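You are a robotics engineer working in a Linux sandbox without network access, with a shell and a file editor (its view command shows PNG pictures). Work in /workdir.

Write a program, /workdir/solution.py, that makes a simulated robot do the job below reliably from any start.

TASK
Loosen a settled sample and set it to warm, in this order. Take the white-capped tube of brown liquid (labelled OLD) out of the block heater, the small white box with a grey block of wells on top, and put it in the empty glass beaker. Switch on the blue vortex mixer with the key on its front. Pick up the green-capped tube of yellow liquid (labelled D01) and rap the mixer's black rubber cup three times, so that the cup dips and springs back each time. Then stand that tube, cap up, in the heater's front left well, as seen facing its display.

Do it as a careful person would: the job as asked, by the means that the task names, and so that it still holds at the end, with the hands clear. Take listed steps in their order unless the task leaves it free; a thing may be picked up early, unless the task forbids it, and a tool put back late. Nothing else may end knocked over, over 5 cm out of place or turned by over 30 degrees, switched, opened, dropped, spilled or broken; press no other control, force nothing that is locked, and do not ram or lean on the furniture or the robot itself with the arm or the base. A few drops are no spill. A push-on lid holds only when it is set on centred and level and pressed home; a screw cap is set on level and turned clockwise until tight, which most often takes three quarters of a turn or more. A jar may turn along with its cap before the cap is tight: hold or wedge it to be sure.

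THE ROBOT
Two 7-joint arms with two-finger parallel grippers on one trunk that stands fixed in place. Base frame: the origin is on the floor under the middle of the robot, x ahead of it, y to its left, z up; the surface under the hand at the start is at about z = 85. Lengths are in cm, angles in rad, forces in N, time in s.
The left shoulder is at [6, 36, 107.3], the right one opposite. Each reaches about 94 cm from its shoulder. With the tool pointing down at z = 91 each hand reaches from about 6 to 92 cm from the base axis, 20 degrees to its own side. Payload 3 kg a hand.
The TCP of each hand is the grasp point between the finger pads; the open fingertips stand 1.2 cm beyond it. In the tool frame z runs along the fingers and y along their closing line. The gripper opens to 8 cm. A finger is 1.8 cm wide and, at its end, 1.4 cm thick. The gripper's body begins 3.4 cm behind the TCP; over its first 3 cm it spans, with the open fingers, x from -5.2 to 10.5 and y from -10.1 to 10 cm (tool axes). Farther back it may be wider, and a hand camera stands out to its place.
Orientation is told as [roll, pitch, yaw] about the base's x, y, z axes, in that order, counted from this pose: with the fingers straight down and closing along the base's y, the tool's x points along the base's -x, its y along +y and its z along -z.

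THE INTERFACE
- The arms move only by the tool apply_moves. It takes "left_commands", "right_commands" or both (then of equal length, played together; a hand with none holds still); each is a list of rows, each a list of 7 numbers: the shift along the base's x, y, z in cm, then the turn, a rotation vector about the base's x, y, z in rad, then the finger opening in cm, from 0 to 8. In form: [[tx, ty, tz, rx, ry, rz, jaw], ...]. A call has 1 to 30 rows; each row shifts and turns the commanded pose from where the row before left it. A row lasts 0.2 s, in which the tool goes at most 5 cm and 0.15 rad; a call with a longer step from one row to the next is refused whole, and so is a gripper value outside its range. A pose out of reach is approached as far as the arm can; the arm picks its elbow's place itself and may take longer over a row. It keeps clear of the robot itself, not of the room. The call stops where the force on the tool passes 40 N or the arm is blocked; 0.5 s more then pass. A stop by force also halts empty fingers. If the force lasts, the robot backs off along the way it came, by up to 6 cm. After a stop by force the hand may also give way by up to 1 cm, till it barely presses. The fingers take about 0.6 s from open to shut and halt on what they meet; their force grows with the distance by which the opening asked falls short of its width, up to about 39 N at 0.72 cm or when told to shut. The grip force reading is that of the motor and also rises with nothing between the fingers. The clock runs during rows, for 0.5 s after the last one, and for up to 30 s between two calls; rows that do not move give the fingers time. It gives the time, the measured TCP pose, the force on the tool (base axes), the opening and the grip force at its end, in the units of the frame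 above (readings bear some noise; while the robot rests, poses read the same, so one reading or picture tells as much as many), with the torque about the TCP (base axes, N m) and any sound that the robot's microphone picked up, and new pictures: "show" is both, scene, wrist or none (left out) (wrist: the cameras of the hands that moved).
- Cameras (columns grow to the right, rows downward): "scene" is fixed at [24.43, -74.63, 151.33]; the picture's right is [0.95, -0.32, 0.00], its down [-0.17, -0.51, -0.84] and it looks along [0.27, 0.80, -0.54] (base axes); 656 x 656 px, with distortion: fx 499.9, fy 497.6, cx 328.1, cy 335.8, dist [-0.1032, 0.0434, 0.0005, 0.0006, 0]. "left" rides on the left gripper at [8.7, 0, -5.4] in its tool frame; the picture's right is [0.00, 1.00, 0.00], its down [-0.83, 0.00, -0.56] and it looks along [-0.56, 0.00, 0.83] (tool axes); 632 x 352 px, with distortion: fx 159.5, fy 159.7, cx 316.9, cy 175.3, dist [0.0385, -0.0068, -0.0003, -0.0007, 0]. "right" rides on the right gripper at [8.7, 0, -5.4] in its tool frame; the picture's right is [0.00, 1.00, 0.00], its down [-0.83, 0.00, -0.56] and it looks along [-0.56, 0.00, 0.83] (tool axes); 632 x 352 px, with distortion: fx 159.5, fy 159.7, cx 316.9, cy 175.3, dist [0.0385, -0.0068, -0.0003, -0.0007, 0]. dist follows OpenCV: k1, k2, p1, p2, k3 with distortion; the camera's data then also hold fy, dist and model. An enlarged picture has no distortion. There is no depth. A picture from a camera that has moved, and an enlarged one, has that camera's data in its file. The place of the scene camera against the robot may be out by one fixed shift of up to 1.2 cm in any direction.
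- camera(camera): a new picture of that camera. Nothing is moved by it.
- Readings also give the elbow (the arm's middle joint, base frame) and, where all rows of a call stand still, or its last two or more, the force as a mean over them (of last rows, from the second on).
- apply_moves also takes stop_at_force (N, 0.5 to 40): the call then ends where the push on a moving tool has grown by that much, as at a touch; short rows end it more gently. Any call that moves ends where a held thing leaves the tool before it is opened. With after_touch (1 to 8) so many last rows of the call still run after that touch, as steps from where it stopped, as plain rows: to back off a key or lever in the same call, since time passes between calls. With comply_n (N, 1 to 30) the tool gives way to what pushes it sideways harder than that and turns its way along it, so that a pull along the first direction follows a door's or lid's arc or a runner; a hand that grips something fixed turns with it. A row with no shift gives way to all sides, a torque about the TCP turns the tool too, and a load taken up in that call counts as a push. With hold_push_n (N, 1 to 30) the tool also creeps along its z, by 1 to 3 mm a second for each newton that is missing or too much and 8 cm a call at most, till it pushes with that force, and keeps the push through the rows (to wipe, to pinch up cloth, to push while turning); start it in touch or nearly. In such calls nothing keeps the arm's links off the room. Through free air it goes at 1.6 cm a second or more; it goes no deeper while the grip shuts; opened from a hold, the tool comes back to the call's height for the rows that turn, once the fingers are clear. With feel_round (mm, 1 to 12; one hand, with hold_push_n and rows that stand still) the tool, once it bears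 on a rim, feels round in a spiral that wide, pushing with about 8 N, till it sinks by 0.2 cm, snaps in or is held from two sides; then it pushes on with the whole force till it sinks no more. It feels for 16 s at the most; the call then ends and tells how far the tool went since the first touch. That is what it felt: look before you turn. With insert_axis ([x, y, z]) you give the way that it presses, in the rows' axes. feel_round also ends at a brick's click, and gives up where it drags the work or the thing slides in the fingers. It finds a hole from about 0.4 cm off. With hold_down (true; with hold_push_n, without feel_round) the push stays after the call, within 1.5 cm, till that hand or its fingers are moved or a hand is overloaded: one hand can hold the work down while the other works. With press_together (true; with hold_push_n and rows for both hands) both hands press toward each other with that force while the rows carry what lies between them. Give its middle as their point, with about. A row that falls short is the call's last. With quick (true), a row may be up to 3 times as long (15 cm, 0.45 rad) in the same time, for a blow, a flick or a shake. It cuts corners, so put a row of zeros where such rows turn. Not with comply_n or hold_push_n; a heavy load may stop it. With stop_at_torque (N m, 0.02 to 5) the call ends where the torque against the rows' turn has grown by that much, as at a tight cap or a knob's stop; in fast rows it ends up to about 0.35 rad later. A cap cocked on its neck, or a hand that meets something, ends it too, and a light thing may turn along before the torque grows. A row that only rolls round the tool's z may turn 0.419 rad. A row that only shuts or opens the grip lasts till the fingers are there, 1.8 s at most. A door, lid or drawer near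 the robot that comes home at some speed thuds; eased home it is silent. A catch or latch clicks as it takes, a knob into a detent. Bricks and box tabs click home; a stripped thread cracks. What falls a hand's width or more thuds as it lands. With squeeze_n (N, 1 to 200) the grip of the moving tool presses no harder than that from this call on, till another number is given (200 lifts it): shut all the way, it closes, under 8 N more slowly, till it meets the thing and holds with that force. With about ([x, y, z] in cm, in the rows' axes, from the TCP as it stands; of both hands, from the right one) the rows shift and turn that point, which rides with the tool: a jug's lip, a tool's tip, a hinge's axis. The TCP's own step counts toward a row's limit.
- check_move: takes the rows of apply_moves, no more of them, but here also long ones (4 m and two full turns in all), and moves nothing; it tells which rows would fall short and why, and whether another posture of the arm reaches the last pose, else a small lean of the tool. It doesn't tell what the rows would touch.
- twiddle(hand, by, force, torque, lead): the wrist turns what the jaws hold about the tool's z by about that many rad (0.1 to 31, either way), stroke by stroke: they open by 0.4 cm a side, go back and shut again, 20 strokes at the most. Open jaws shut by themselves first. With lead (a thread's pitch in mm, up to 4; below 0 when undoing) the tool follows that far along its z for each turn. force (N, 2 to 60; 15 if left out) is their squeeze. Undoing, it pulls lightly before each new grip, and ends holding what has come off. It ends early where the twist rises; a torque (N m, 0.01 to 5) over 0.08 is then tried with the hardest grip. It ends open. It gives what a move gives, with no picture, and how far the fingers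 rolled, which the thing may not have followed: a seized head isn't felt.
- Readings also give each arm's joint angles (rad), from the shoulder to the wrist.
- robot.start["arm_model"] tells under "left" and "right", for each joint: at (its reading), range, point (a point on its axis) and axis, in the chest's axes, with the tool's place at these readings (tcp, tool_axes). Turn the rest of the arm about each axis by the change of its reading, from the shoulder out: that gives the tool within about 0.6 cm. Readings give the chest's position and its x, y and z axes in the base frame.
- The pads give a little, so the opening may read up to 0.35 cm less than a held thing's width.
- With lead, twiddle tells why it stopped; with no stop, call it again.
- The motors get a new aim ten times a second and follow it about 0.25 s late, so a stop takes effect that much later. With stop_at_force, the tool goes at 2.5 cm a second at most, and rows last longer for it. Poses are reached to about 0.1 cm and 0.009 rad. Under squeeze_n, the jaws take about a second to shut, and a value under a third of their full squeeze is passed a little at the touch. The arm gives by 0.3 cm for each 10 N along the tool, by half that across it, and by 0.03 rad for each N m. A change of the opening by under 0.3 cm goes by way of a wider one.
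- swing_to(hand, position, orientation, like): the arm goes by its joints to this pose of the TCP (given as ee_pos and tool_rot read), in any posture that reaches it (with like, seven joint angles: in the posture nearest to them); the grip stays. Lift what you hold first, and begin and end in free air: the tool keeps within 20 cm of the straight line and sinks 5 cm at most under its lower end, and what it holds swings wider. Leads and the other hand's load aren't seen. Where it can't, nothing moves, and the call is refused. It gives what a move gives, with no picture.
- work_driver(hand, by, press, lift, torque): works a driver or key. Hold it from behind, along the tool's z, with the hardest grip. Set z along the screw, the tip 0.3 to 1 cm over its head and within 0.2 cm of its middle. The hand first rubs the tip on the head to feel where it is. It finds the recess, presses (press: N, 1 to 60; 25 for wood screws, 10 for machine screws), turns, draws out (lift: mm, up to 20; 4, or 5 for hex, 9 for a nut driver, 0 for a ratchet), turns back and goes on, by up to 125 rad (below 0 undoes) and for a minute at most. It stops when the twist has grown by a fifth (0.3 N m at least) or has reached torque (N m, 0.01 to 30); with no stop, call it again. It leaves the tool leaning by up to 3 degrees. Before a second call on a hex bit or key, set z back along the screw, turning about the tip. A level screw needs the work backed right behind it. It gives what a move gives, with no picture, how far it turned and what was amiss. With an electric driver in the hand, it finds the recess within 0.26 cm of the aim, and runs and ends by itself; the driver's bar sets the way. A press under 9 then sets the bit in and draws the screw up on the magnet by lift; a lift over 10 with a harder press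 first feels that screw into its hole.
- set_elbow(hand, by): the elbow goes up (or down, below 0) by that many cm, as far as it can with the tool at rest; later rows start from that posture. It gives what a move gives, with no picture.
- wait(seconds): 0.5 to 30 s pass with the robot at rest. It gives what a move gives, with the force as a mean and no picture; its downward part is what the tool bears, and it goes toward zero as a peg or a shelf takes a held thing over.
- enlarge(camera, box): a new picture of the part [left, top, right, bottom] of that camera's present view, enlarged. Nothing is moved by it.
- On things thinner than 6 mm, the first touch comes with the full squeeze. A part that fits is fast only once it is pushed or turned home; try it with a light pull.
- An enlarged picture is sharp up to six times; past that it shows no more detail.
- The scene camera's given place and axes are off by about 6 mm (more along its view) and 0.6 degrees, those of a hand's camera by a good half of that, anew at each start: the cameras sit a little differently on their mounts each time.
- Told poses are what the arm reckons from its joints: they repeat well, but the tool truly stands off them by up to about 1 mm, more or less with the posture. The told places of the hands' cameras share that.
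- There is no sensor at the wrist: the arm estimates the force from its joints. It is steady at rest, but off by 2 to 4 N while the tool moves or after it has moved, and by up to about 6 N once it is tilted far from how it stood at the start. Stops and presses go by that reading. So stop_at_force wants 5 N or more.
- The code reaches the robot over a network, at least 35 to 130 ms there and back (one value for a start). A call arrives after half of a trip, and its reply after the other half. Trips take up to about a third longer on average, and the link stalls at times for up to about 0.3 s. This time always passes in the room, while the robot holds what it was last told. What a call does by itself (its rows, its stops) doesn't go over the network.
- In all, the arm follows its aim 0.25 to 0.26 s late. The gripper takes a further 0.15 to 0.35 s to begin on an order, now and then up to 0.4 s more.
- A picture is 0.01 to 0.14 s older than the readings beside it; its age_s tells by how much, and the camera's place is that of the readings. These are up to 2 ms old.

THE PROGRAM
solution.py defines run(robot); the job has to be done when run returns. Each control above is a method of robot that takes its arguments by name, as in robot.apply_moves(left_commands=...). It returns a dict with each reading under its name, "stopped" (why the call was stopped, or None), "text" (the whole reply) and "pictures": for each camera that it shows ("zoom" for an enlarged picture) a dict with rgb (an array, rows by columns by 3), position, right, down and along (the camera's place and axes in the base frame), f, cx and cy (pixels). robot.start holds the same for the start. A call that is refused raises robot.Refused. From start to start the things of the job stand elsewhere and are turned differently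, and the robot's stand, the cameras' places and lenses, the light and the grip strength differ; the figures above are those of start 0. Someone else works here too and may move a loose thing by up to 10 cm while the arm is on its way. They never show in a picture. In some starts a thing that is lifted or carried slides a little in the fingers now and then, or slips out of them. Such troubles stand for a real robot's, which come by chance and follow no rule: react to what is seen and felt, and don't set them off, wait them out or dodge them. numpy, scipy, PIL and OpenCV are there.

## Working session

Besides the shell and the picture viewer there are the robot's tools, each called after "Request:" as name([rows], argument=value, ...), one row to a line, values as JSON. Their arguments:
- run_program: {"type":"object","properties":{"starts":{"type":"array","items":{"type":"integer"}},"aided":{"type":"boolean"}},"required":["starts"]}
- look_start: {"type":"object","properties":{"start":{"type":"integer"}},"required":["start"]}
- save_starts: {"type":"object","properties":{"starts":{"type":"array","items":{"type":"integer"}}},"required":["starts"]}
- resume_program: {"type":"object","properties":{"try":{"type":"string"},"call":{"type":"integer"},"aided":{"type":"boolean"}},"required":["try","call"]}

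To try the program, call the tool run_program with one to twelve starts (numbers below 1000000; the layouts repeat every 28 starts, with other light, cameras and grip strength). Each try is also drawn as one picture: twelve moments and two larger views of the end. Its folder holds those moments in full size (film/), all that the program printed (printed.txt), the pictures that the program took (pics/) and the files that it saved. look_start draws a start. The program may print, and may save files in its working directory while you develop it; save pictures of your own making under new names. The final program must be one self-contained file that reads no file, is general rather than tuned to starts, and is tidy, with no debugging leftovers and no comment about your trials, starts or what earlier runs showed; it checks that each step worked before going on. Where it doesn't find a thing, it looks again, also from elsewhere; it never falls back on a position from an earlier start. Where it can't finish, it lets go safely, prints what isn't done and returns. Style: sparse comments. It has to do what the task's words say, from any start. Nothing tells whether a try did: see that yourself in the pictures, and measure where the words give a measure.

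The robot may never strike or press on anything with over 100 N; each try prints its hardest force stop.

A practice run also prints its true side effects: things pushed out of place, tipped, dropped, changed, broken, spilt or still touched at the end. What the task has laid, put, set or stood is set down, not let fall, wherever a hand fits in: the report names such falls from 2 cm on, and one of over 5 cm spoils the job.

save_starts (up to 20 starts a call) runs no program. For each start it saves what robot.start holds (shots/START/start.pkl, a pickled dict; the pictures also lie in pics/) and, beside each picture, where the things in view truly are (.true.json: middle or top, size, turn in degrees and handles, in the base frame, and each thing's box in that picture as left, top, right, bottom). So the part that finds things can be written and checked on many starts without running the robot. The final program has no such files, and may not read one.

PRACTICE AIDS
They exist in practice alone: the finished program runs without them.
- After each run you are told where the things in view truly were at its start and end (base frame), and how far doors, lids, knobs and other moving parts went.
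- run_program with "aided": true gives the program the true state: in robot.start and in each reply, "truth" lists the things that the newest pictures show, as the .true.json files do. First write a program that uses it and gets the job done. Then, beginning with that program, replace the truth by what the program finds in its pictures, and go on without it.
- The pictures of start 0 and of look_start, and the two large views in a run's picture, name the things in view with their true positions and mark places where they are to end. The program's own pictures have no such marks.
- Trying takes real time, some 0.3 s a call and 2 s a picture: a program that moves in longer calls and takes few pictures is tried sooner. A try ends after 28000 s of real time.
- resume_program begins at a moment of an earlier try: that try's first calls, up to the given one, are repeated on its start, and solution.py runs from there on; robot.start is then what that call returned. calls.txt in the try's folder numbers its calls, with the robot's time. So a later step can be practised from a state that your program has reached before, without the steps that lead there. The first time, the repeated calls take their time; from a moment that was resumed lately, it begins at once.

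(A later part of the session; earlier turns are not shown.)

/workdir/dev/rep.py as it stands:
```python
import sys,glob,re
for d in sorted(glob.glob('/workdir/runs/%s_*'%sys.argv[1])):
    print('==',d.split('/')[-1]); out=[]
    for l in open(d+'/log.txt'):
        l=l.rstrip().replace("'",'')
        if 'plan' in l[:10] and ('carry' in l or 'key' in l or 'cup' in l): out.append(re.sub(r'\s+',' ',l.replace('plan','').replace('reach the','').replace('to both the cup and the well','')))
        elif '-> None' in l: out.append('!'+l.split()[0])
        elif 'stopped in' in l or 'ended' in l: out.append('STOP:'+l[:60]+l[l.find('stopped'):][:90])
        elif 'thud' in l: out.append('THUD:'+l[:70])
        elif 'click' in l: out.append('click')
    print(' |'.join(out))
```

Request:
run_program(starts=[24,20,7,30,31,34,36,42], aided=true)

```text
start 24: the program ran to its end; ended at 177 s after 129 calls; force stops 0; side effects: tube d01 is still touched; picture: runs/013_start24/film.png
truly, at the start (base frame, cm): waste tube middle [93.0, -7.5, 98.5], turned -90.0 degrees; lab beaker middle [63.2, -18.8, 89.7], turned -135.0 degrees; vortex mixer key middle [85.9, 6.5, 87.6], slid to -0.0 (shut 0.0, open 0.2); test tube middle [61.1, 20.8, 91.2], turned -90.0 degrees; vortex cup middle [93.0, 6.5, 95.5], slid to -0.0 (shut 0.0, open 0.3); front left heater well top [93.0, -7.5, 92.6], turned -90.0 degrees; tube cap middle [61.1, 20.8, 96.7], turned -90.0 degrees; bottle cap middle [68.0, -36.0, 97.6], turned -90.0 degrees; spray bottle trigger middle [63.3, -47.0, 107.5], turned to -0.0 degrees (shut 0.0, open 20.0); cell light button middle [75.9, 44.0, 114.0], slid to -0.0 (shut 0.0, open 0.2); tube cap middle [71.0, 24.9, 96.7], turned -118.0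 degrees; tube cap middle [71.0, 31.2, 96.7], turned -140.0 degrees; waste bottle middle [68.0, -36.0, 91.7], turned -90.0 degrees; tube cap middle [93.0, -7.5, 104.0], turned -90.0 degrees; heater key middle [81.9, -15.7, 88.8], slid to -0.0 (shut 0.0, open 0.2); centrifuge start key middle [77.8, -39.5, 94.0], slid to -0.0 (shut 0.0, open 0.2)
truly, at the end (base frame, cm): waste tube middle [63.2, -18.8, 91.3], turned -91.0 degrees; lab beaker middle [63.2, -18.6, 89.7], turned -135.0 degrees; vortex mixer key middle [85.9, 6.5, 87.6], slid to -0.0 (shut 0.0, open 0.2); test tube middle [39.8, -15.1, 118.1], turned -130.0 degrees; vortex cup middle [93.0, 6.5, 95.5], slid to -0.0 (shut 0.0, open 0.3); front left heater well top [93.0, -7.5, 92.6], turned -90.0 degrees; tube cap middle [43.0, -15.1, 122.6], turned -130.0 degrees; tube cap middle [63.2, -18.8, 96.8], turned -91.0 degrees; stirring rod middle [45.5, -5.0, 85.3], turned -84.0 degrees; sponge middle [46.5, -34.5, 86.6]; bottle cap middle [68.0, -36.0, 97.6], turned -90.0 degrees; spray bottle trigger middle [63.3, -47.0, 107.5], turned to -0.0 degrees (shut 0.0, open 20.0)
truly, parts that move: vortex mixer key slides from 0 (shut) to 2 (open) mm: -0 at the start, -0 to -0 on the way, -0 at the end; vortex cup slides from 0 (shut) to 3 (open) mm: -0 at the start, -0 to -0 on the way, -0 at the end; spray bottle trigger turns from 0 (shut) to 20 (open) degrees: -0 at the start, -0 to -0 on the way, -0 at the end; cell light button slides from 0 (shut) to 2 (open) mm: -0 at the start, -0 to -0 on the way, -0 at the end; heater key slides from 0 (shut) to 2 (open) mm: -0 at the start, -0 to -0 on the way, -0 at the end; centrifuge start key slides from 0 (shut) to 2 (open) mm: -0 at the start, -0 to -0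 on the way, -0 at the end; centrifuge stop key slides from 0 (shut) to 2 (open) mm: -0 at the start, -0 to -0 on the way, -0 at the end; centrifuge lid turns from 0 (shut) to 95 (open) degrees: -0 at the start, -0 to -0 on the way, -0 at the end
stopped: Stuck('the cup does not dip')
not done: ['rap the cup three times', 'stand D01 in the front left well']

start 20: the program ran to its end; ended at 114 s after 89 calls; force stops 0; side effects: none; picture: runs/013_start20/film.png
truly, at the start (base frame, cm): waste tube middle [78.0, -2.5, 98.5], turned -90.0 degrees; lab beaker middle [56.9, -19.6, 89.7], turned 67.0 degrees; vortex mixer key middle [70.9, 11.5, 87.6], slid to -0.0 (shut 0.0, open 0.2); test tube middle [46.1, 25.8, 91.2], turned -90.0 degrees; vortex cup middle [78.0, 11.5, 95.5], slid to -0.0 (shut 0.0, open 0.3); front left heater well top [78.0, -2.5, 92.6], turned -90.0 degrees; tube cap middle [60.0, 25.8, 96.7], turned -43.0 degrees; cell light button middle [60.8, 49.0, 114.0], slid to -0.0 (shut 0.0, open 0.2); tube cap middle [62.0, 34.1, 96.7], turned -136.0 degrees; tube cap middle [56.0, 30.0, 96.7], turned -118.0 degrees; tube cap middle [56.0, 36.2, 96.7], turned -140.0 degrees; tube cap middle [46.1, 25.8, 96.7], turned -90.0 degrees; empty tube middle [60.0, 25.8, 91.2], turned -43.0 degrees; balance tube middle [62.0, 34.1, 91.2], turned -136.0 degrees; empty tube middle [56.0, 30.0, 91.2], turned -118.0 degrees; empty tube middle [56.0, 36.2, 91.2], turned -140.0 degrees
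truly, at the end (base frame, cm): waste tube middle [57.0, -19.6, 91.3], turned -109.0 degrees; lab beaker middle [56.9, -19.7, 89.7], turned 67.0 degrees; vortex mixer key middle [70.9, 11.5, 87.6], slid to -0.0 (shut 0.0, open 0.2); test tube middle [77.9, -2.5, 98.5], turned -105.0 degrees; vortex cup middle [78.0, 11.5, 95.5], slid to -0.0 (shut 0.0, open 0.3); front left heater well top [78.0, -2.5, 92.6], turned -90.0 degrees; spray bottle trigger middle [48.3, -42.0, 107.5], turned to -0.0 degrees (shut 0.0, open 20.0); cell light button middle [60.8, 49.0, 114.0], slid to -0.0 (shut 0.0, open 0.2); bottle cap middle [53.0, -31.0, 97.6], turned -90.0 degrees; spray bottle middle [52.0, -42.0, 98.5], turned 0.0 degrees; tube cap middle [56.0, 36.2, 96.7], turned -140.0 degrees; tube cap middle [56.0, 30.0, 96.7], turned -118.0 degrees; sponge middle [31.5, -29.5, 86.6]; waste bottle middle [53.0, -31.0, 91.7], turned -90.0 degrees; tube cap middle [62.0, 34.1, 96.7], turned -136.0 degrees; empty tube middle [56.0, 36.2, 91.2], turned -140.0 degrees
truly, parts that move: vortex mixer key slides from 0 (shut) to 2 (open) mm: -0 at the start, -0 to -0 on the way, -0 at the end; vortex cup slides from 0 (shut) to 3 (open) mm: -0 at the start, -0 to -0 on the way, -0 at the end; cell light button slides from 0 (shut) to 2 (open) mm: -0 at the start, -0 to -0 on the way, -0 at the end; spray bottle trigger turns from 0 (shut) to 20 (open) degrees: -0 at the start, -0 to -0 on the way, -0 at the end; centrifuge start key slides from 0 (shut) to 2 (open) mm: -0 at the start, -0 to -0 on the way, -0 at the end; centrifuge lid turns from 0 (shut) to 95 (open) degrees: -0 at the start, -0 to -0 on the way, -0 at the end; centrifuge stop key slides from 0 (shut) to 2 (open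) mm: -0 at the start, -0 to -0 on the way, -0 at the end; heater key slides from 0 (shut) to 2 (open) mm: -0 at the start, -0 to -0 on the way, -0 at the end
not done: []

start 7: the program ran to its end; ended at 48 s after 47 calls; force stops 0; side effects: none; picture: runs/013_start7/film.png
truly, at the start (base frame, cm): waste tube middle [78.0, -22.5, 98.5], turned -90.0 degrees; lab beaker middle [51.4, -41.1, 89.7], turned -39.0 degrees; vortex mixer key middle [70.9, -8.5, 87.6], slid to -0.0 (shut 0.0, open 0.2); test tube middle [46.1, 5.8, 91.2], turned -90.0 degrees; vortex cup middle [78.0, -8.5, 95.5], slid to -0.0 (shut 0.0, open 0.3); front left heater well top [78.0, -22.5, 92.6], turned -90.0 degrees; cell light button middle [60.8, 29.0, 114.0], slid to -0.0 (shut 0.0, open 0.2); tube cap middle [46.1, 5.8, 96.7], turned -90.0 degrees; tube cap middle [56.0, 10.0, 96.7], turned -118.0 degrees; tube cap middle [56.0, 16.2, 96.7], turned -140.0 degrees; tube cap middle [60.0, 5.8, 96.7], turned -43.0 degrees; tube cap middle [62.0, 14.1, 96.7], turned -136.0 degrees; bottle cap middle [53.0, -51.0, 97.6], turned -90.0 degrees; tube cap middle [78.0, -22.5, 104.0], turned -90.0 degrees; empty tube middle [56.0, 10.0, 91.2], turned -118.0 degrees; spray bottle trigger middle [48.3, -62.0, 107.5], turned to -0.0 degrees (shut 0.0, open 20.0)
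truly, at the end (base frame, cm): waste tube middle [78.0, -22.5, 98.5], turned -90.0 degrees; lab beaker middle [51.4, -41.1, 89.7], turned -39.0 degrees; vortex mixer key middle [70.9, -8.5, 87.6], slid to -0.0 (shut 0.0, open 0.2); test tube middle [46.1, 5.8, 91.2], turned -90.0 degrees; vortex cup middle [78.0, -8.5, 95.5], slid to -0.0 (shut 0.0, open 0.3); front left heater well top [78.0, -22.5, 92.6], turned -90.0 degrees; tube cap middle [46.1, 5.8, 96.7], turned -90.0 degrees; cell light button middle [60.8, 29.0, 114.0], slid to -0.0 (shut 0.0, open 0.2); tube cap middle [60.0, 5.8, 96.7], turned -43.0 degrees; tube cap middle [56.0, 10.0, 96.7], turned -118.0 degrees; stirring rod middle [30.5, -20.0, 85.3], turned -84.0 degrees; tube cap middle [78.0, -22.5, 104.0], turned -90.0 degrees; empty tube middle [60.0, 5.8, 91.2], turned -43.0 degrees; empty tube middle [56.0, 10.0, 91.2], turned -118.0 degrees; tube cap middle [56.0, 16.2, 96.7], turned -140.0 degrees; tube cap middle [62.0, 14.1, 96.7], turned -136.0 degrees
truly, parts that move: vortex mixer key slides from 0 (shut) to 2 (open) mm: -0 at the start, -0 to -0 on the way, -0 at the end; vortex cup slides from 0 (shut) to 3 (open) mm: -0 at the start, -0 to -0 on the way, -0 at the end; cell light button slides from 0 (shut) to 2 (open) mm: -0 at the start, -0 to -0 on the way, -0 at the end; spray bottle trigger turns from 0 (shut) to 20 (open) degrees: -0 at the start, -0 to -0 on the way, -0 at the end; heater key slides from 0 (shut) to 2 (open) mm: -0 at the start, -0 to -0 on the way, -0 at the end; centrifuge lid turns from 0 (shut) to 95 (open) degrees: -0 at the start, -0 to -0 on the way, -0 at the end; centrifuge start key slides from 0 (shut) to 2 (open) mm: -0 at the start, -0 to -0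 on the way, -0 at the end; dispenser plunger slides from 0 (shut) to 28 (open) mm: -0 at the start, -0 to -0 on the way, -0 at the end
stopped: Stuck('the OLD tube could not be taken')
not done: ['put the OLD tube in the beaker', 'switch on the mixer', 'rap the cup three times', 'stand D01 in the front left well']

start 30: the program ran to its end; ended at 106 s after 92 calls; force stops 0; side effects: tube d01 is still touched; picture: runs/013_start30/film.png
truly, at the start (base frame, cm): waste tube middle [83.0, -7.5, 98.5], turned -90.0 degrees; lab beaker middle [56.1, -15.7, 89.7], turned -61.0 degrees; vortex mixer key middle [75.9, 6.5, 87.6], slid to -0.0 (shut 0.0, open 0.2); test tube middle [51.1, 20.8, 91.2], turned -90.0 degrees; vortex cup middle [83.0, 6.5, 95.5], slid to -0.0 (shut 0.0, open 0.3); front left heater well top [83.0, -7.5, 92.6], turned -90.0 degrees; cell light button middle [65.9, 44.0, 114.0], slid to -0.0 (shut 0.0, open 0.2); tube cap middle [61.0, 24.9, 96.7], turned -118.0 degrees; tube cap middle [61.0, 31.2, 96.7], turned -140.0 degrees; tube cap middle [51.1, 20.8, 96.7], turned -90.0 degrees; tube cap middle [67.0, 29.1, 96.7], turned -136.0 degrees; tube cap middle [65.0, 20.8, 96.7], turned -43.0 degrees; bottle cap middle [58.0, -36.0, 97.6], turned -90.0 degrees; empty tube middle [61.0, 24.9, 91.2], turned -118.0 degrees; empty tube middle [61.0, 31.2, 91.2], turned -140.0 degrees; tube cap middle [83.0, -7.5, 104.0], turned -90.0 degrees
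truly, at the end (base frame, cm): waste tube middle [56.3, -15.7, 91.3], turned -88.0 degrees; lab beaker middle [56.1, -15.6, 89.7], turned -61.0 degrees; vortex mixer key middle [75.9, 6.5, 87.6], slid to -0.0 (shut 0.0, open 0.2); test tube middle [82.8, -7.6, 106.0], turned -123.0 degrees; vortex cup middle [83.0, 6.5, 95.5], slid to -0.0 (shut 0.0, open 0.3); front left heater well top [83.0, -7.5, 92.6], turned -90.0 degrees; tube cap middle [82.8, -7.6, 111.5], turned -123.0 degrees; stem thermometer middle [87.9, -14.5, 101.4], turned -90.0 degrees; dummy tube middle [87.6, -14.5, 98.5], turned -90.0 degrees; block heater middle [82.0, -11.0, 91.7], turned -90.0 degrees; vortex mixer middle [83.0, 6.5, 89.5], turned -90.0 degrees; heater key middle [71.9, -15.7, 88.8], slid to -0.0 (shut 0.0, open 0.2); centrifuge lid middle [82.8, -36.0, 102.8], turned to -0.0 degrees (shut 0.0, open 95.0); tube cap middle [56.3, -15.7, 96.8], turned -88.0 degrees; vortex mixer cord middle [100.8, 2.4, 85.7]; vortex mixer plug middle [110.3, -2.0, 91.2], turned -90.0 degrees
truly, parts that move: vortex mixer key slides from 0 (shut) to 2 (open) mm: -0 at the start, -0 to -0 on the way, -0 at the end; vortex cup slides from 0 (shut) to 3 (open) mm: -0 at the start, -0 to -0 on the way, -0 at the end; cell light button slides from 0 (shut) to 2 (open) mm: -0 at the start, -0 to -0 on the way, -0 at the end; spray bottle trigger turns from 0 (shut) to 20 (open) degrees: -0 at the start, -0 to -0 on the way, -0 at the end; heater key slides from 0 (shut) to 2 (open) mm: -0 at the start, -0 to -0 on the way, -0 at the end; centrifuge lid turns from 0 (shut) to 95 (open) degrees: -0 at the start, -0 to -0 on the way, -0 at the end; centrifuge start key slides from 0 (shut) to 2 (open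) mm: -0 at the start, -0 to -0 on the way, -0 at the end; centrifuge stop key slides from 0 (shut) to 2 (open) mm: -0 at the start, -0 to -0 on the way, -0 at the end
stopped: Stuck('D01 does not go into the well')
not done: ['stand D01 in the front left well']

start 31: the program ran to its end; ended at 119 s after 90 calls; force stops 0; side effects: none; picture: runs/013_start31/film.png
truly, at the start (base frame, cm): waste tube middle [78.0, -22.5, 98.5], turned -90.0 degrees; lab beaker middle [40.7, -16.5, 89.7], turned -93.0 degrees; vortex mixer key middle [70.9, -8.5, 87.6], slid to -0.0 (shut 0.0, open 0.2); test tube middle [46.1, 5.8, 91.2], turned -90.0 degrees; vortex cup middle [78.0, -8.5, 95.5], slid to -0.0 (shut 0.0, open 0.3); front left heater well top [78.0, -22.5, 92.6], turned -90.0 degrees; cell light button middle [60.8, 29.0, 114.0], slid to -0.0 (shut 0.0, open 0.2); tube cap middle [56.0, 16.2, 96.7], turned -140.0 degrees; tube cap middle [56.0, 10.0, 96.7], turned -118.0 degrees; tube cap middle [62.0, 14.1, 96.7], turned -136.0 degrees; tube cap middle [60.0, 5.8, 96.7], turned -43.0 degrees; tube cap middle [46.1, 5.8, 96.7], turned -90.0 degrees; empty tube middle [56.0, 16.2, 91.2], turned -140.0 degrees; empty tube middle [56.0, 10.0, 91.2], turned -118.0 degrees; balance tube middle [62.0, 14.1, 91.2], turned -136.0 degrees; empty tube middle [60.0, 5.8, 91.2], turned -43.0 degrees
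truly, at the end (base frame, cm): waste tube middle [40.8, -16.7, 91.3], turned -72.0 degrees; lab beaker middle [40.7, -16.4, 89.7], turned -93.0 degrees; vortex mixer key middle [70.9, -8.5, 87.6], slid to -0.0 (shut 0.0, open 0.2); test tube middle [78.0, -22.5, 98.5], turned -126.0 degrees; vortex cup middle [78.0, -8.5, 95.5], slid to -0.0 (shut 0.0, open 0.3); front left heater well top [78.0, -22.5, 92.6], turned -90.0 degrees; spray bottle trigger middle [48.3, -62.0, 107.5], turned to -0.0 degrees (shut 0.0, open 20.0); cell light button middle [60.8, 29.0, 114.0], slid to -0.0 (shut 0.0, open 0.2); bottle cap middle [53.0, -51.0, 97.6], turned -90.0 degrees; tube cap middle [40.8, -16.7, 96.8], turned -72.0 degrees; sponge middle [31.5, -49.5, 86.6]; waste bottle middle [53.0, -51.0, 91.7], turned -90.0 degrees; spray bottle middle [52.0, -62.0, 98.5], turned 0.0 degrees; tube cap middle [56.0, 16.2, 96.7], turned -140.0 degrees; stirring rod middle [30.5, -20.0, 85.3], turned -84.0 degrees
truly, parts that move: vortex mixer key slides from 0 (shut) to 2 (open) mm: -0 at the start, -0 to -0 on the way, -0 at the end; vortex cup slides from 0 (shut) to 3 (open) mm: -0 at the start, -0 to -0 on the way, -0 at the end; cell light button slides from 0 (shut) to 2 (open) mm: -0 at the start, -0 to -0 on the way, -0 at the end; spray bottle trigger turns from 0 (shut) to 20 (open) degrees: -0 at the start, -0 to -0 on the way, -0 at the end; heater key slides from 0 (shut) to 2 (open) mm: -0 at the start, -0 to -0 on the way, -0 at the end; centrifuge start key slides from 0 (shut) to 2 (open) mm: -0 at the start, -0 to -0 on the way, -0 at the end; centrifuge lid turns from 0 (shut) to 95 (open) degrees: -0 at the start, -0 to -0 on the way, -0 at the end; dispenser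 plunger slides from 0 (shut) to 28 (open) mm: -0 at the start, -0 to -0 on the way, -0 at the end
not done: []

start 34: the program ran to its end; ended at 112 s after 87 calls; force stops 0; side effects: none; picture: runs/013_start34/film.png
truly, at the start (base frame, cm): waste tube middle [78.0, -22.5, 98.5], turned -90.0 degrees; lab beaker middle [50.1, -4.1, 89.7], turned 83.0 degrees; vortex mixer key middle [70.9, -8.5, 87.6], slid to -0.0 (shut 0.0, open 0.2); test tube middle [46.1, 5.8, 91.2], turned -90.0 degrees; vortex cup middle [78.0, -8.5, 95.5], slid to -0.0 (shut 0.0, open 0.3); front left heater well top [78.0, -22.5, 92.6], turned -90.0 degrees; cell light button middle [60.8, 29.0, 114.0], slid to -0.0 (shut 0.0, open 0.2); tube cap middle [46.1, 5.8, 96.7], turned -90.0 degrees; tube cap middle [56.0, 16.2, 96.7], turned -140.0 degrees; tube cap middle [56.0, 10.0, 96.7], turned -118.0 degrees; tube cap middle [62.0, 14.1, 96.7], turned -136.0 degrees; tube cap middle [60.0, 5.8, 96.7], turned -43.0 degrees; empty tube middle [56.0, 16.2, 91.2], turned -140.0 degrees; bottle cap middle [53.0, -51.0, 97.6], turned -90.0 degrees; empty tube middle [56.0, 10.0, 91.2], turned -118.0 degrees; balance tube middle [62.0, 14.1, 91.2], turned -136.0 degrees
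truly, at the end (base frame, cm): waste tube middle [50.2, -4.1, 91.3], turned -65.0 degrees; lab beaker middle [50.2, -4.1, 89.7], turned 83.0 degrees; vortex mixer key middle [70.9, -8.5, 87.6], slid to -0.0 (shut 0.0, open 0.2); test tube middle [78.0, -22.6, 98.5], turned -66.0 degrees; vortex cup middle [78.0, -8.5, 95.5], slid to -0.0 (shut 0.0, open 0.3); front left heater well top [78.0, -22.5, 92.6], turned -90.0 degrees; spray bottle trigger middle [48.3, -62.0, 107.5], turned to -0.0 degrees (shut 0.0, open 20.0); cell light button middle [60.8, 29.0, 114.0], slid to -0.0 (shut 0.0, open 0.2); bottle cap middle [53.0, -51.0, 97.6], turned -90.0 degrees; sponge middle [31.5, -49.5, 86.6]; waste bottle middle [53.0, -51.0, 91.7], turned -90.0 degrees; spray bottle middle [52.0, -62.0, 98.5], turned 0.0 degrees; tube cap middle [56.0, 16.2, 96.7], turned -140.0 degrees; stirring rod middle [30.5, -20.0, 85.3], turned -84.0 degrees
truly, parts that move: vortex mixer key slides from 0 (shut) to 2 (open) mm: -0 at the start, -0 to -0 on the way, -0 at the end; vortex cup slides from 0 (shut) to 3 (open) mm: -0 at the start, -0 to -0 on the way, -0 at the end; cell light button slides from 0 (shut) to 2 (open) mm: -0 at the start, -0 to -0 on the way, -0 at the end; spray bottle trigger turns from 0 (shut) to 20 (open) degrees: -0 at the start, -0 to -0 on the way, -0 at the end; heater key slides from 0 (shut) to 2 (open) mm: -0 at the start, -0 to -0 on the way, -0 at the end; centrifuge start key slides from 0 (shut) to 2 (open) mm: -0 at the start, -0 to -0 on the way, -0 at the end; centrifuge lid turns from 0 (shut) to 95 (open) degrees: -0 at the start, -0 to -0 on the way, -0 at the end; dispenser plunger slides from 0 (shut) to 28 (open) mm: -0 at the start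, -0 to -0 on the way, -0 at the end
not done: []

start 36: the program ran to its end; ended at 136 s after 104 calls; force stops 0; side effects: none; picture: runs/013_start36/film.png
truly, at the start (base frame, cm): waste tube middle [78.0, -27.5, 98.5], turned -90.0 degrees; lab beaker middle [52.2, -34.4, 89.7], turned -118.0 degrees; vortex mixer key middle [70.9, -13.5, 87.6], slid to -0.0 (shut 0.0, open 0.2); test tube middle [46.1, 0.8, 91.2], turned -90.0 degrees; vortex cup middle [78.0, -13.5, 95.5], slid to -0.0 (shut 0.0, open 0.3); front left heater well top [78.0, -27.5, 92.6], turned -90.0 degrees; tube cap middle [46.1, 0.8, 96.7], turned -90.0 degrees; bottle cap middle [53.0, -56.0, 97.6], turned -90.0 degrees; spray bottle trigger middle [48.3, -67.0, 107.5], turned to -0.0 degrees (shut 0.0, open 20.0); tube cap middle [56.0, 4.9, 96.7], turned -118.0 degrees; tube cap middle [56.0, 11.2, 96.7], turned -140.0 degrees; waste bottle middle [53.0, -56.0, 91.7], turned -90.0 degrees; tube cap middle [60.0, 0.8, 96.7], turned -43.0 degrees; empty tube middle [56.0, 4.9, 91.2], turned -118.0 degrees; cell light button middle [60.9, 24.0, 114.0], slid to -0.0 (shut 0.0, open 0.2); sponge middle [31.5, -54.5, 86.6]
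truly, at the end (base frame, cm): waste tube middle [51.1, -34.7, 90.9], turned -109.0 degrees; lab beaker middle [52.2, -34.5, 89.7], turned -118.0 degrees; vortex mixer key middle [70.9, -13.5, 87.6], slid to -0.0 (shut 0.0, open 0.2); test tube middle [77.9, -27.5, 98.5], turned -126.0 degrees; vortex cup middle [78.0, -13.5, 95.5], slid to -0.0 (shut 0.0, open 0.3); front left heater well top [78.0, -27.5, 92.6], turned -90.0 degrees; tube cap middle [49.8, -32.9, 95.9], turned -109.0 degrees; cell light button middle [60.9, 24.0, 114.0], slid to -0.0 (shut 0.0, open 0.2); spray bottle trigger middle [48.3, -67.0, 107.5], turned to -0.0 degrees (shut 0.0, open 20.0); bottle cap middle [53.0, -56.0, 97.6], turned -90.0 degrees; sponge middle [31.5, -54.5, 86.6]; stirring rod middle [30.5, -25.0, 85.3], turned -84.0 degrees; waste bottle middle [53.0, -56.0, 91.7], turned -90.0 degrees; spray bottle middle [52.0, -67.0, 98.5], turned 0.0 degrees
truly, parts that move: vortex mixer key slides from 0 (shut) to 2 (open) mm: -0 at the start, -0 to -0 on the way, -0 at the end; vortex cup slides from 0 (shut) to 3 (open) mm: -0 at the start, -0 to -0 on the way, -0 at the end; spray bottle trigger turns from 0 (shut) to 20 (open) degrees: -0 at the start, -0 to -0 on the way, -0 at the end; cell light button slides from 0 (shut) to 2 (open) mm: -0 at the start, -0 to -0 on the way, -0 at the end; heater key slides from 0 (shut) to 2 (open) mm: -0 at the start, -0 to -0 on the way, -0 at the end; centrifuge start key slides from 0 (shut) to 2 (open) mm: -0 at the start, -0 to -0 on the way, -0 at the end; centrifuge lid turns from 0 (shut) to 95 (open) degrees: -0 at the start, -0 to -0 on the way, -0 at the end; dispenser plunger slides from 0 (shut) to 28 (open) mm: -0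 at the start, -0 to -0 on the way, -0 at the end
not done: []

start 42: the program ran to its end; ended at 103 s after 83 calls; force stops 0; side effects: none; picture: runs/013_start42/film.png
truly, at the start (base frame, cm): waste tube middle [78.0, -22.5, 98.5], turned -90.0 degrees; lab beaker middle [47.0, -41.6, 89.7], turned 106.0 degrees; vortex mixer key middle [70.9, -8.5, 87.6], slid to -0.0 (shut 0.0, open 0.2); test tube middle [46.1, 5.8, 91.2], turned -90.0 degrees; vortex cup middle [78.0, -8.5, 95.5], slid to -0.0 (shut 0.0, open 0.3); front left heater well top [78.0, -22.5, 92.6], turned -90.0 degrees; cell light button middle [60.8, 29.0, 114.0], slid to -0.0 (shut 0.0, open 0.2); tube cap middle [46.1, 5.8, 96.7], turned -90.0 degrees; tube cap middle [56.0, 10.0, 96.7], turned -118.0 degrees; tube cap middle [56.0, 16.2, 96.7], turned -140.0 degrees; tube cap middle [60.0, 5.8, 96.7], turned -43.0 degrees; tube cap middle [62.0, 14.1, 96.7], turned -136.0 degrees; tube cap middle [78.0, -22.5, 104.0], turned -90.0 degrees; stem thermometer middle [82.9, -29.5, 101.4], turned -90.0 degrees; bottle cap middle [53.0, -51.0, 97.6], turned -90.0 degrees; empty tube middle [56.0, 10.0, 91.2], turned -118.0 degrees
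truly, at the end (base frame, cm): waste tube middle [46.4, -41.7, 90.9], turned -104.0 degrees; lab beaker middle [47.1, -41.5, 89.7], turned 106.0 degrees; vortex mixer key middle [70.9, -8.5, 87.6], slid to -0.0 (shut 0.0, open 0.2); test tube middle [78.0, -22.5, 98.5], turned -127.0 degrees; vortex cup middle [78.0, -8.5, 95.5], slid to -0.0 (shut 0.0, open 0.3); front left heater well top [78.0, -22.5, 92.6], turned -90.0 degrees; tube cap middle [45.2, -43.6, 95.9], turned -104.0 degrees; spray bottle trigger middle [48.3, -62.0, 107.5], turned to -0.0 degrees (shut 0.0, open 20.0); cell light button middle [60.8, 29.0, 114.0], slid to -0.0 (shut 0.0, open 0.2); bottle cap middle [53.0, -51.0, 97.6], turned -90.0 degrees; sponge middle [31.5, -49.5, 86.6]; waste bottle middle [53.0, -51.0, 91.7], turned -90.0 degrees; spray bottle middle [52.0, -62.0, 98.5], turned 0.0 degrees; tube cap middle [56.0, 16.2, 96.7], turned -140.0 degrees; stirring rod middle [30.5, -20.0, 85.3], turned -84.0 degrees
truly, parts that move: vortex mixer key slides from 0 (shut) to 2 (open) mm: -0 at the start, -0 to -0 on the way, -0 at the end; vortex cup slides from 0 (shut) to 3 (open) mm: -0 at the start, -0 to -0 on the way, -0 at the end; cell light button slides from 0 (shut) to 2 (open) mm: -0 at the start, -0 to -0 on the way, -0 at the end; centrifuge lid turns from 0 (shut) to 95 (open) degrees: -0 at the start, -0 to -0 on the way, -0 at the end; spray bottle trigger turns from 0 (shut) to 20 (open) degrees: -0 at the start, -0 to -0 on the way, -0 at the end; centrifuge start key slides from 0 (shut) to 2 (open) mm: -0 at the start, -0 to -0 on the way, -0 at the end; heater key slides from 0 (shut) to 2 (open) mm: -0 at the start, -0 to -0 on the way, -0 at the end; dispenser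 plunger slides from 0 (shut) to 28 (open) mm: -0 at the start, -0 to -0 on the way, -0 at the end
not done: []
```

```bash
cd /workdir; python3 dev/rep.py 013 2>&1 | cut -c1-260 | head -150; wc -l dev/p*.py
```

```text
== 013_start20
 carry the OLD tube 0.93 left [-0.64, 0.0, -0.77] -28.09 | mixers key 3.46 left | mixers key 3.46 [69.0, 11.02, 88.29, 0.0, -28.0, -20.31] |click | carry D01 0.0 left [-0.5, 0.0, -0.87] | cup 0.0 -18.76 0 |click |click |click
== 013_start24
 carry the OLD tube 3.56 right [-0.77, 0.0, -0.64] 18.27 |!fit_wells | mixers key 3.52 left | mixers key 3.52 [83.75, 5.78, 88.11, 14.0, -24.0, -30.08] |click | carry D01 7.3 right [-0.77, 0.0, -0.64] | cup 5.71 25.99 20 |!fit_cup | cup 6.6 36.12 24 |!fit_cup 
== 013_start30
 carry the OLD tube 0.01 right [-0.5, 0.0, -0.87] 20.74 | mixers key 3.25 left | mixers key 3.13 [73.98, 6.03, 88.46, -7.0, -24.0, -10.01] |click | carry D01 0.49 right [-0.57, 0.0, -0.82] | cup 0.24 28.94 0 |click |click |click |!fit_held_tube |!fit_held_tube
== 013_start31
 carry the OLD tube 0.01 right [-0.5, 0.0, -0.87] 10.71 | mixers key 3.82 left | mixers key 3.58 [68.72, -9.16, 88.11, 14.0, -24.0, -29.84] |click |!fit_mixer |!fit_mixer | carry D01 0.0 right [-0.5, 0.0, -0.87] | cup 0.0 20.94 0 |click |click |click
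== 013_start34
 carry the OLD tube 0.06 right [-0.5, 0.0, -0.87] 10.59 | mixers key 3.96 left | mixers key 3.96 [68.75, -9.01, 88.41, 7.0, -16.0, -29.47] |click | carry D01 1.78 right [-0.5, 0.0, -0.87] |!fit_cap | cup 0.0 21.06 0 |click |click |click
== 013_start36
 carry the OLD tube 0.01 right [-0.5, 0.0, -0.87] 6.95 |!fit_wells |STOP:43 51.7 r [lower, put_in_beaker] 6 [51.96, -34.57, 95.26] F stopped in row 6 (right hand): the force on the tool changed by as much as was asked; the  |STOP:46 55.1 r [lower, put_in_beake
== 013_start42
 carry the OLD tube 0.01 right [-0.5, 0.0, -0.87] 10.8 | mixers key 3.71 right | mixers key 3.7 [68.93, -8.93, 88.46, -7.0, -24.0, -9.58] |click |!fit_mixer | carry D01 0.0 right [-0.5, 0.0, -0.87] | cup 0.0 20.94 0 |click |click |click
== 013_start7
 carry the OLD tube 1.16 right [-0.57, 0.0, -0.82] 10.53 |!fit_wells |!fit_wells |!fit_wells
  172 dev/p1_core.py
  262 dev/p2_find.py
  227 dev/p3_plan.py
  403 dev/p4_job.py
 1064 total
```

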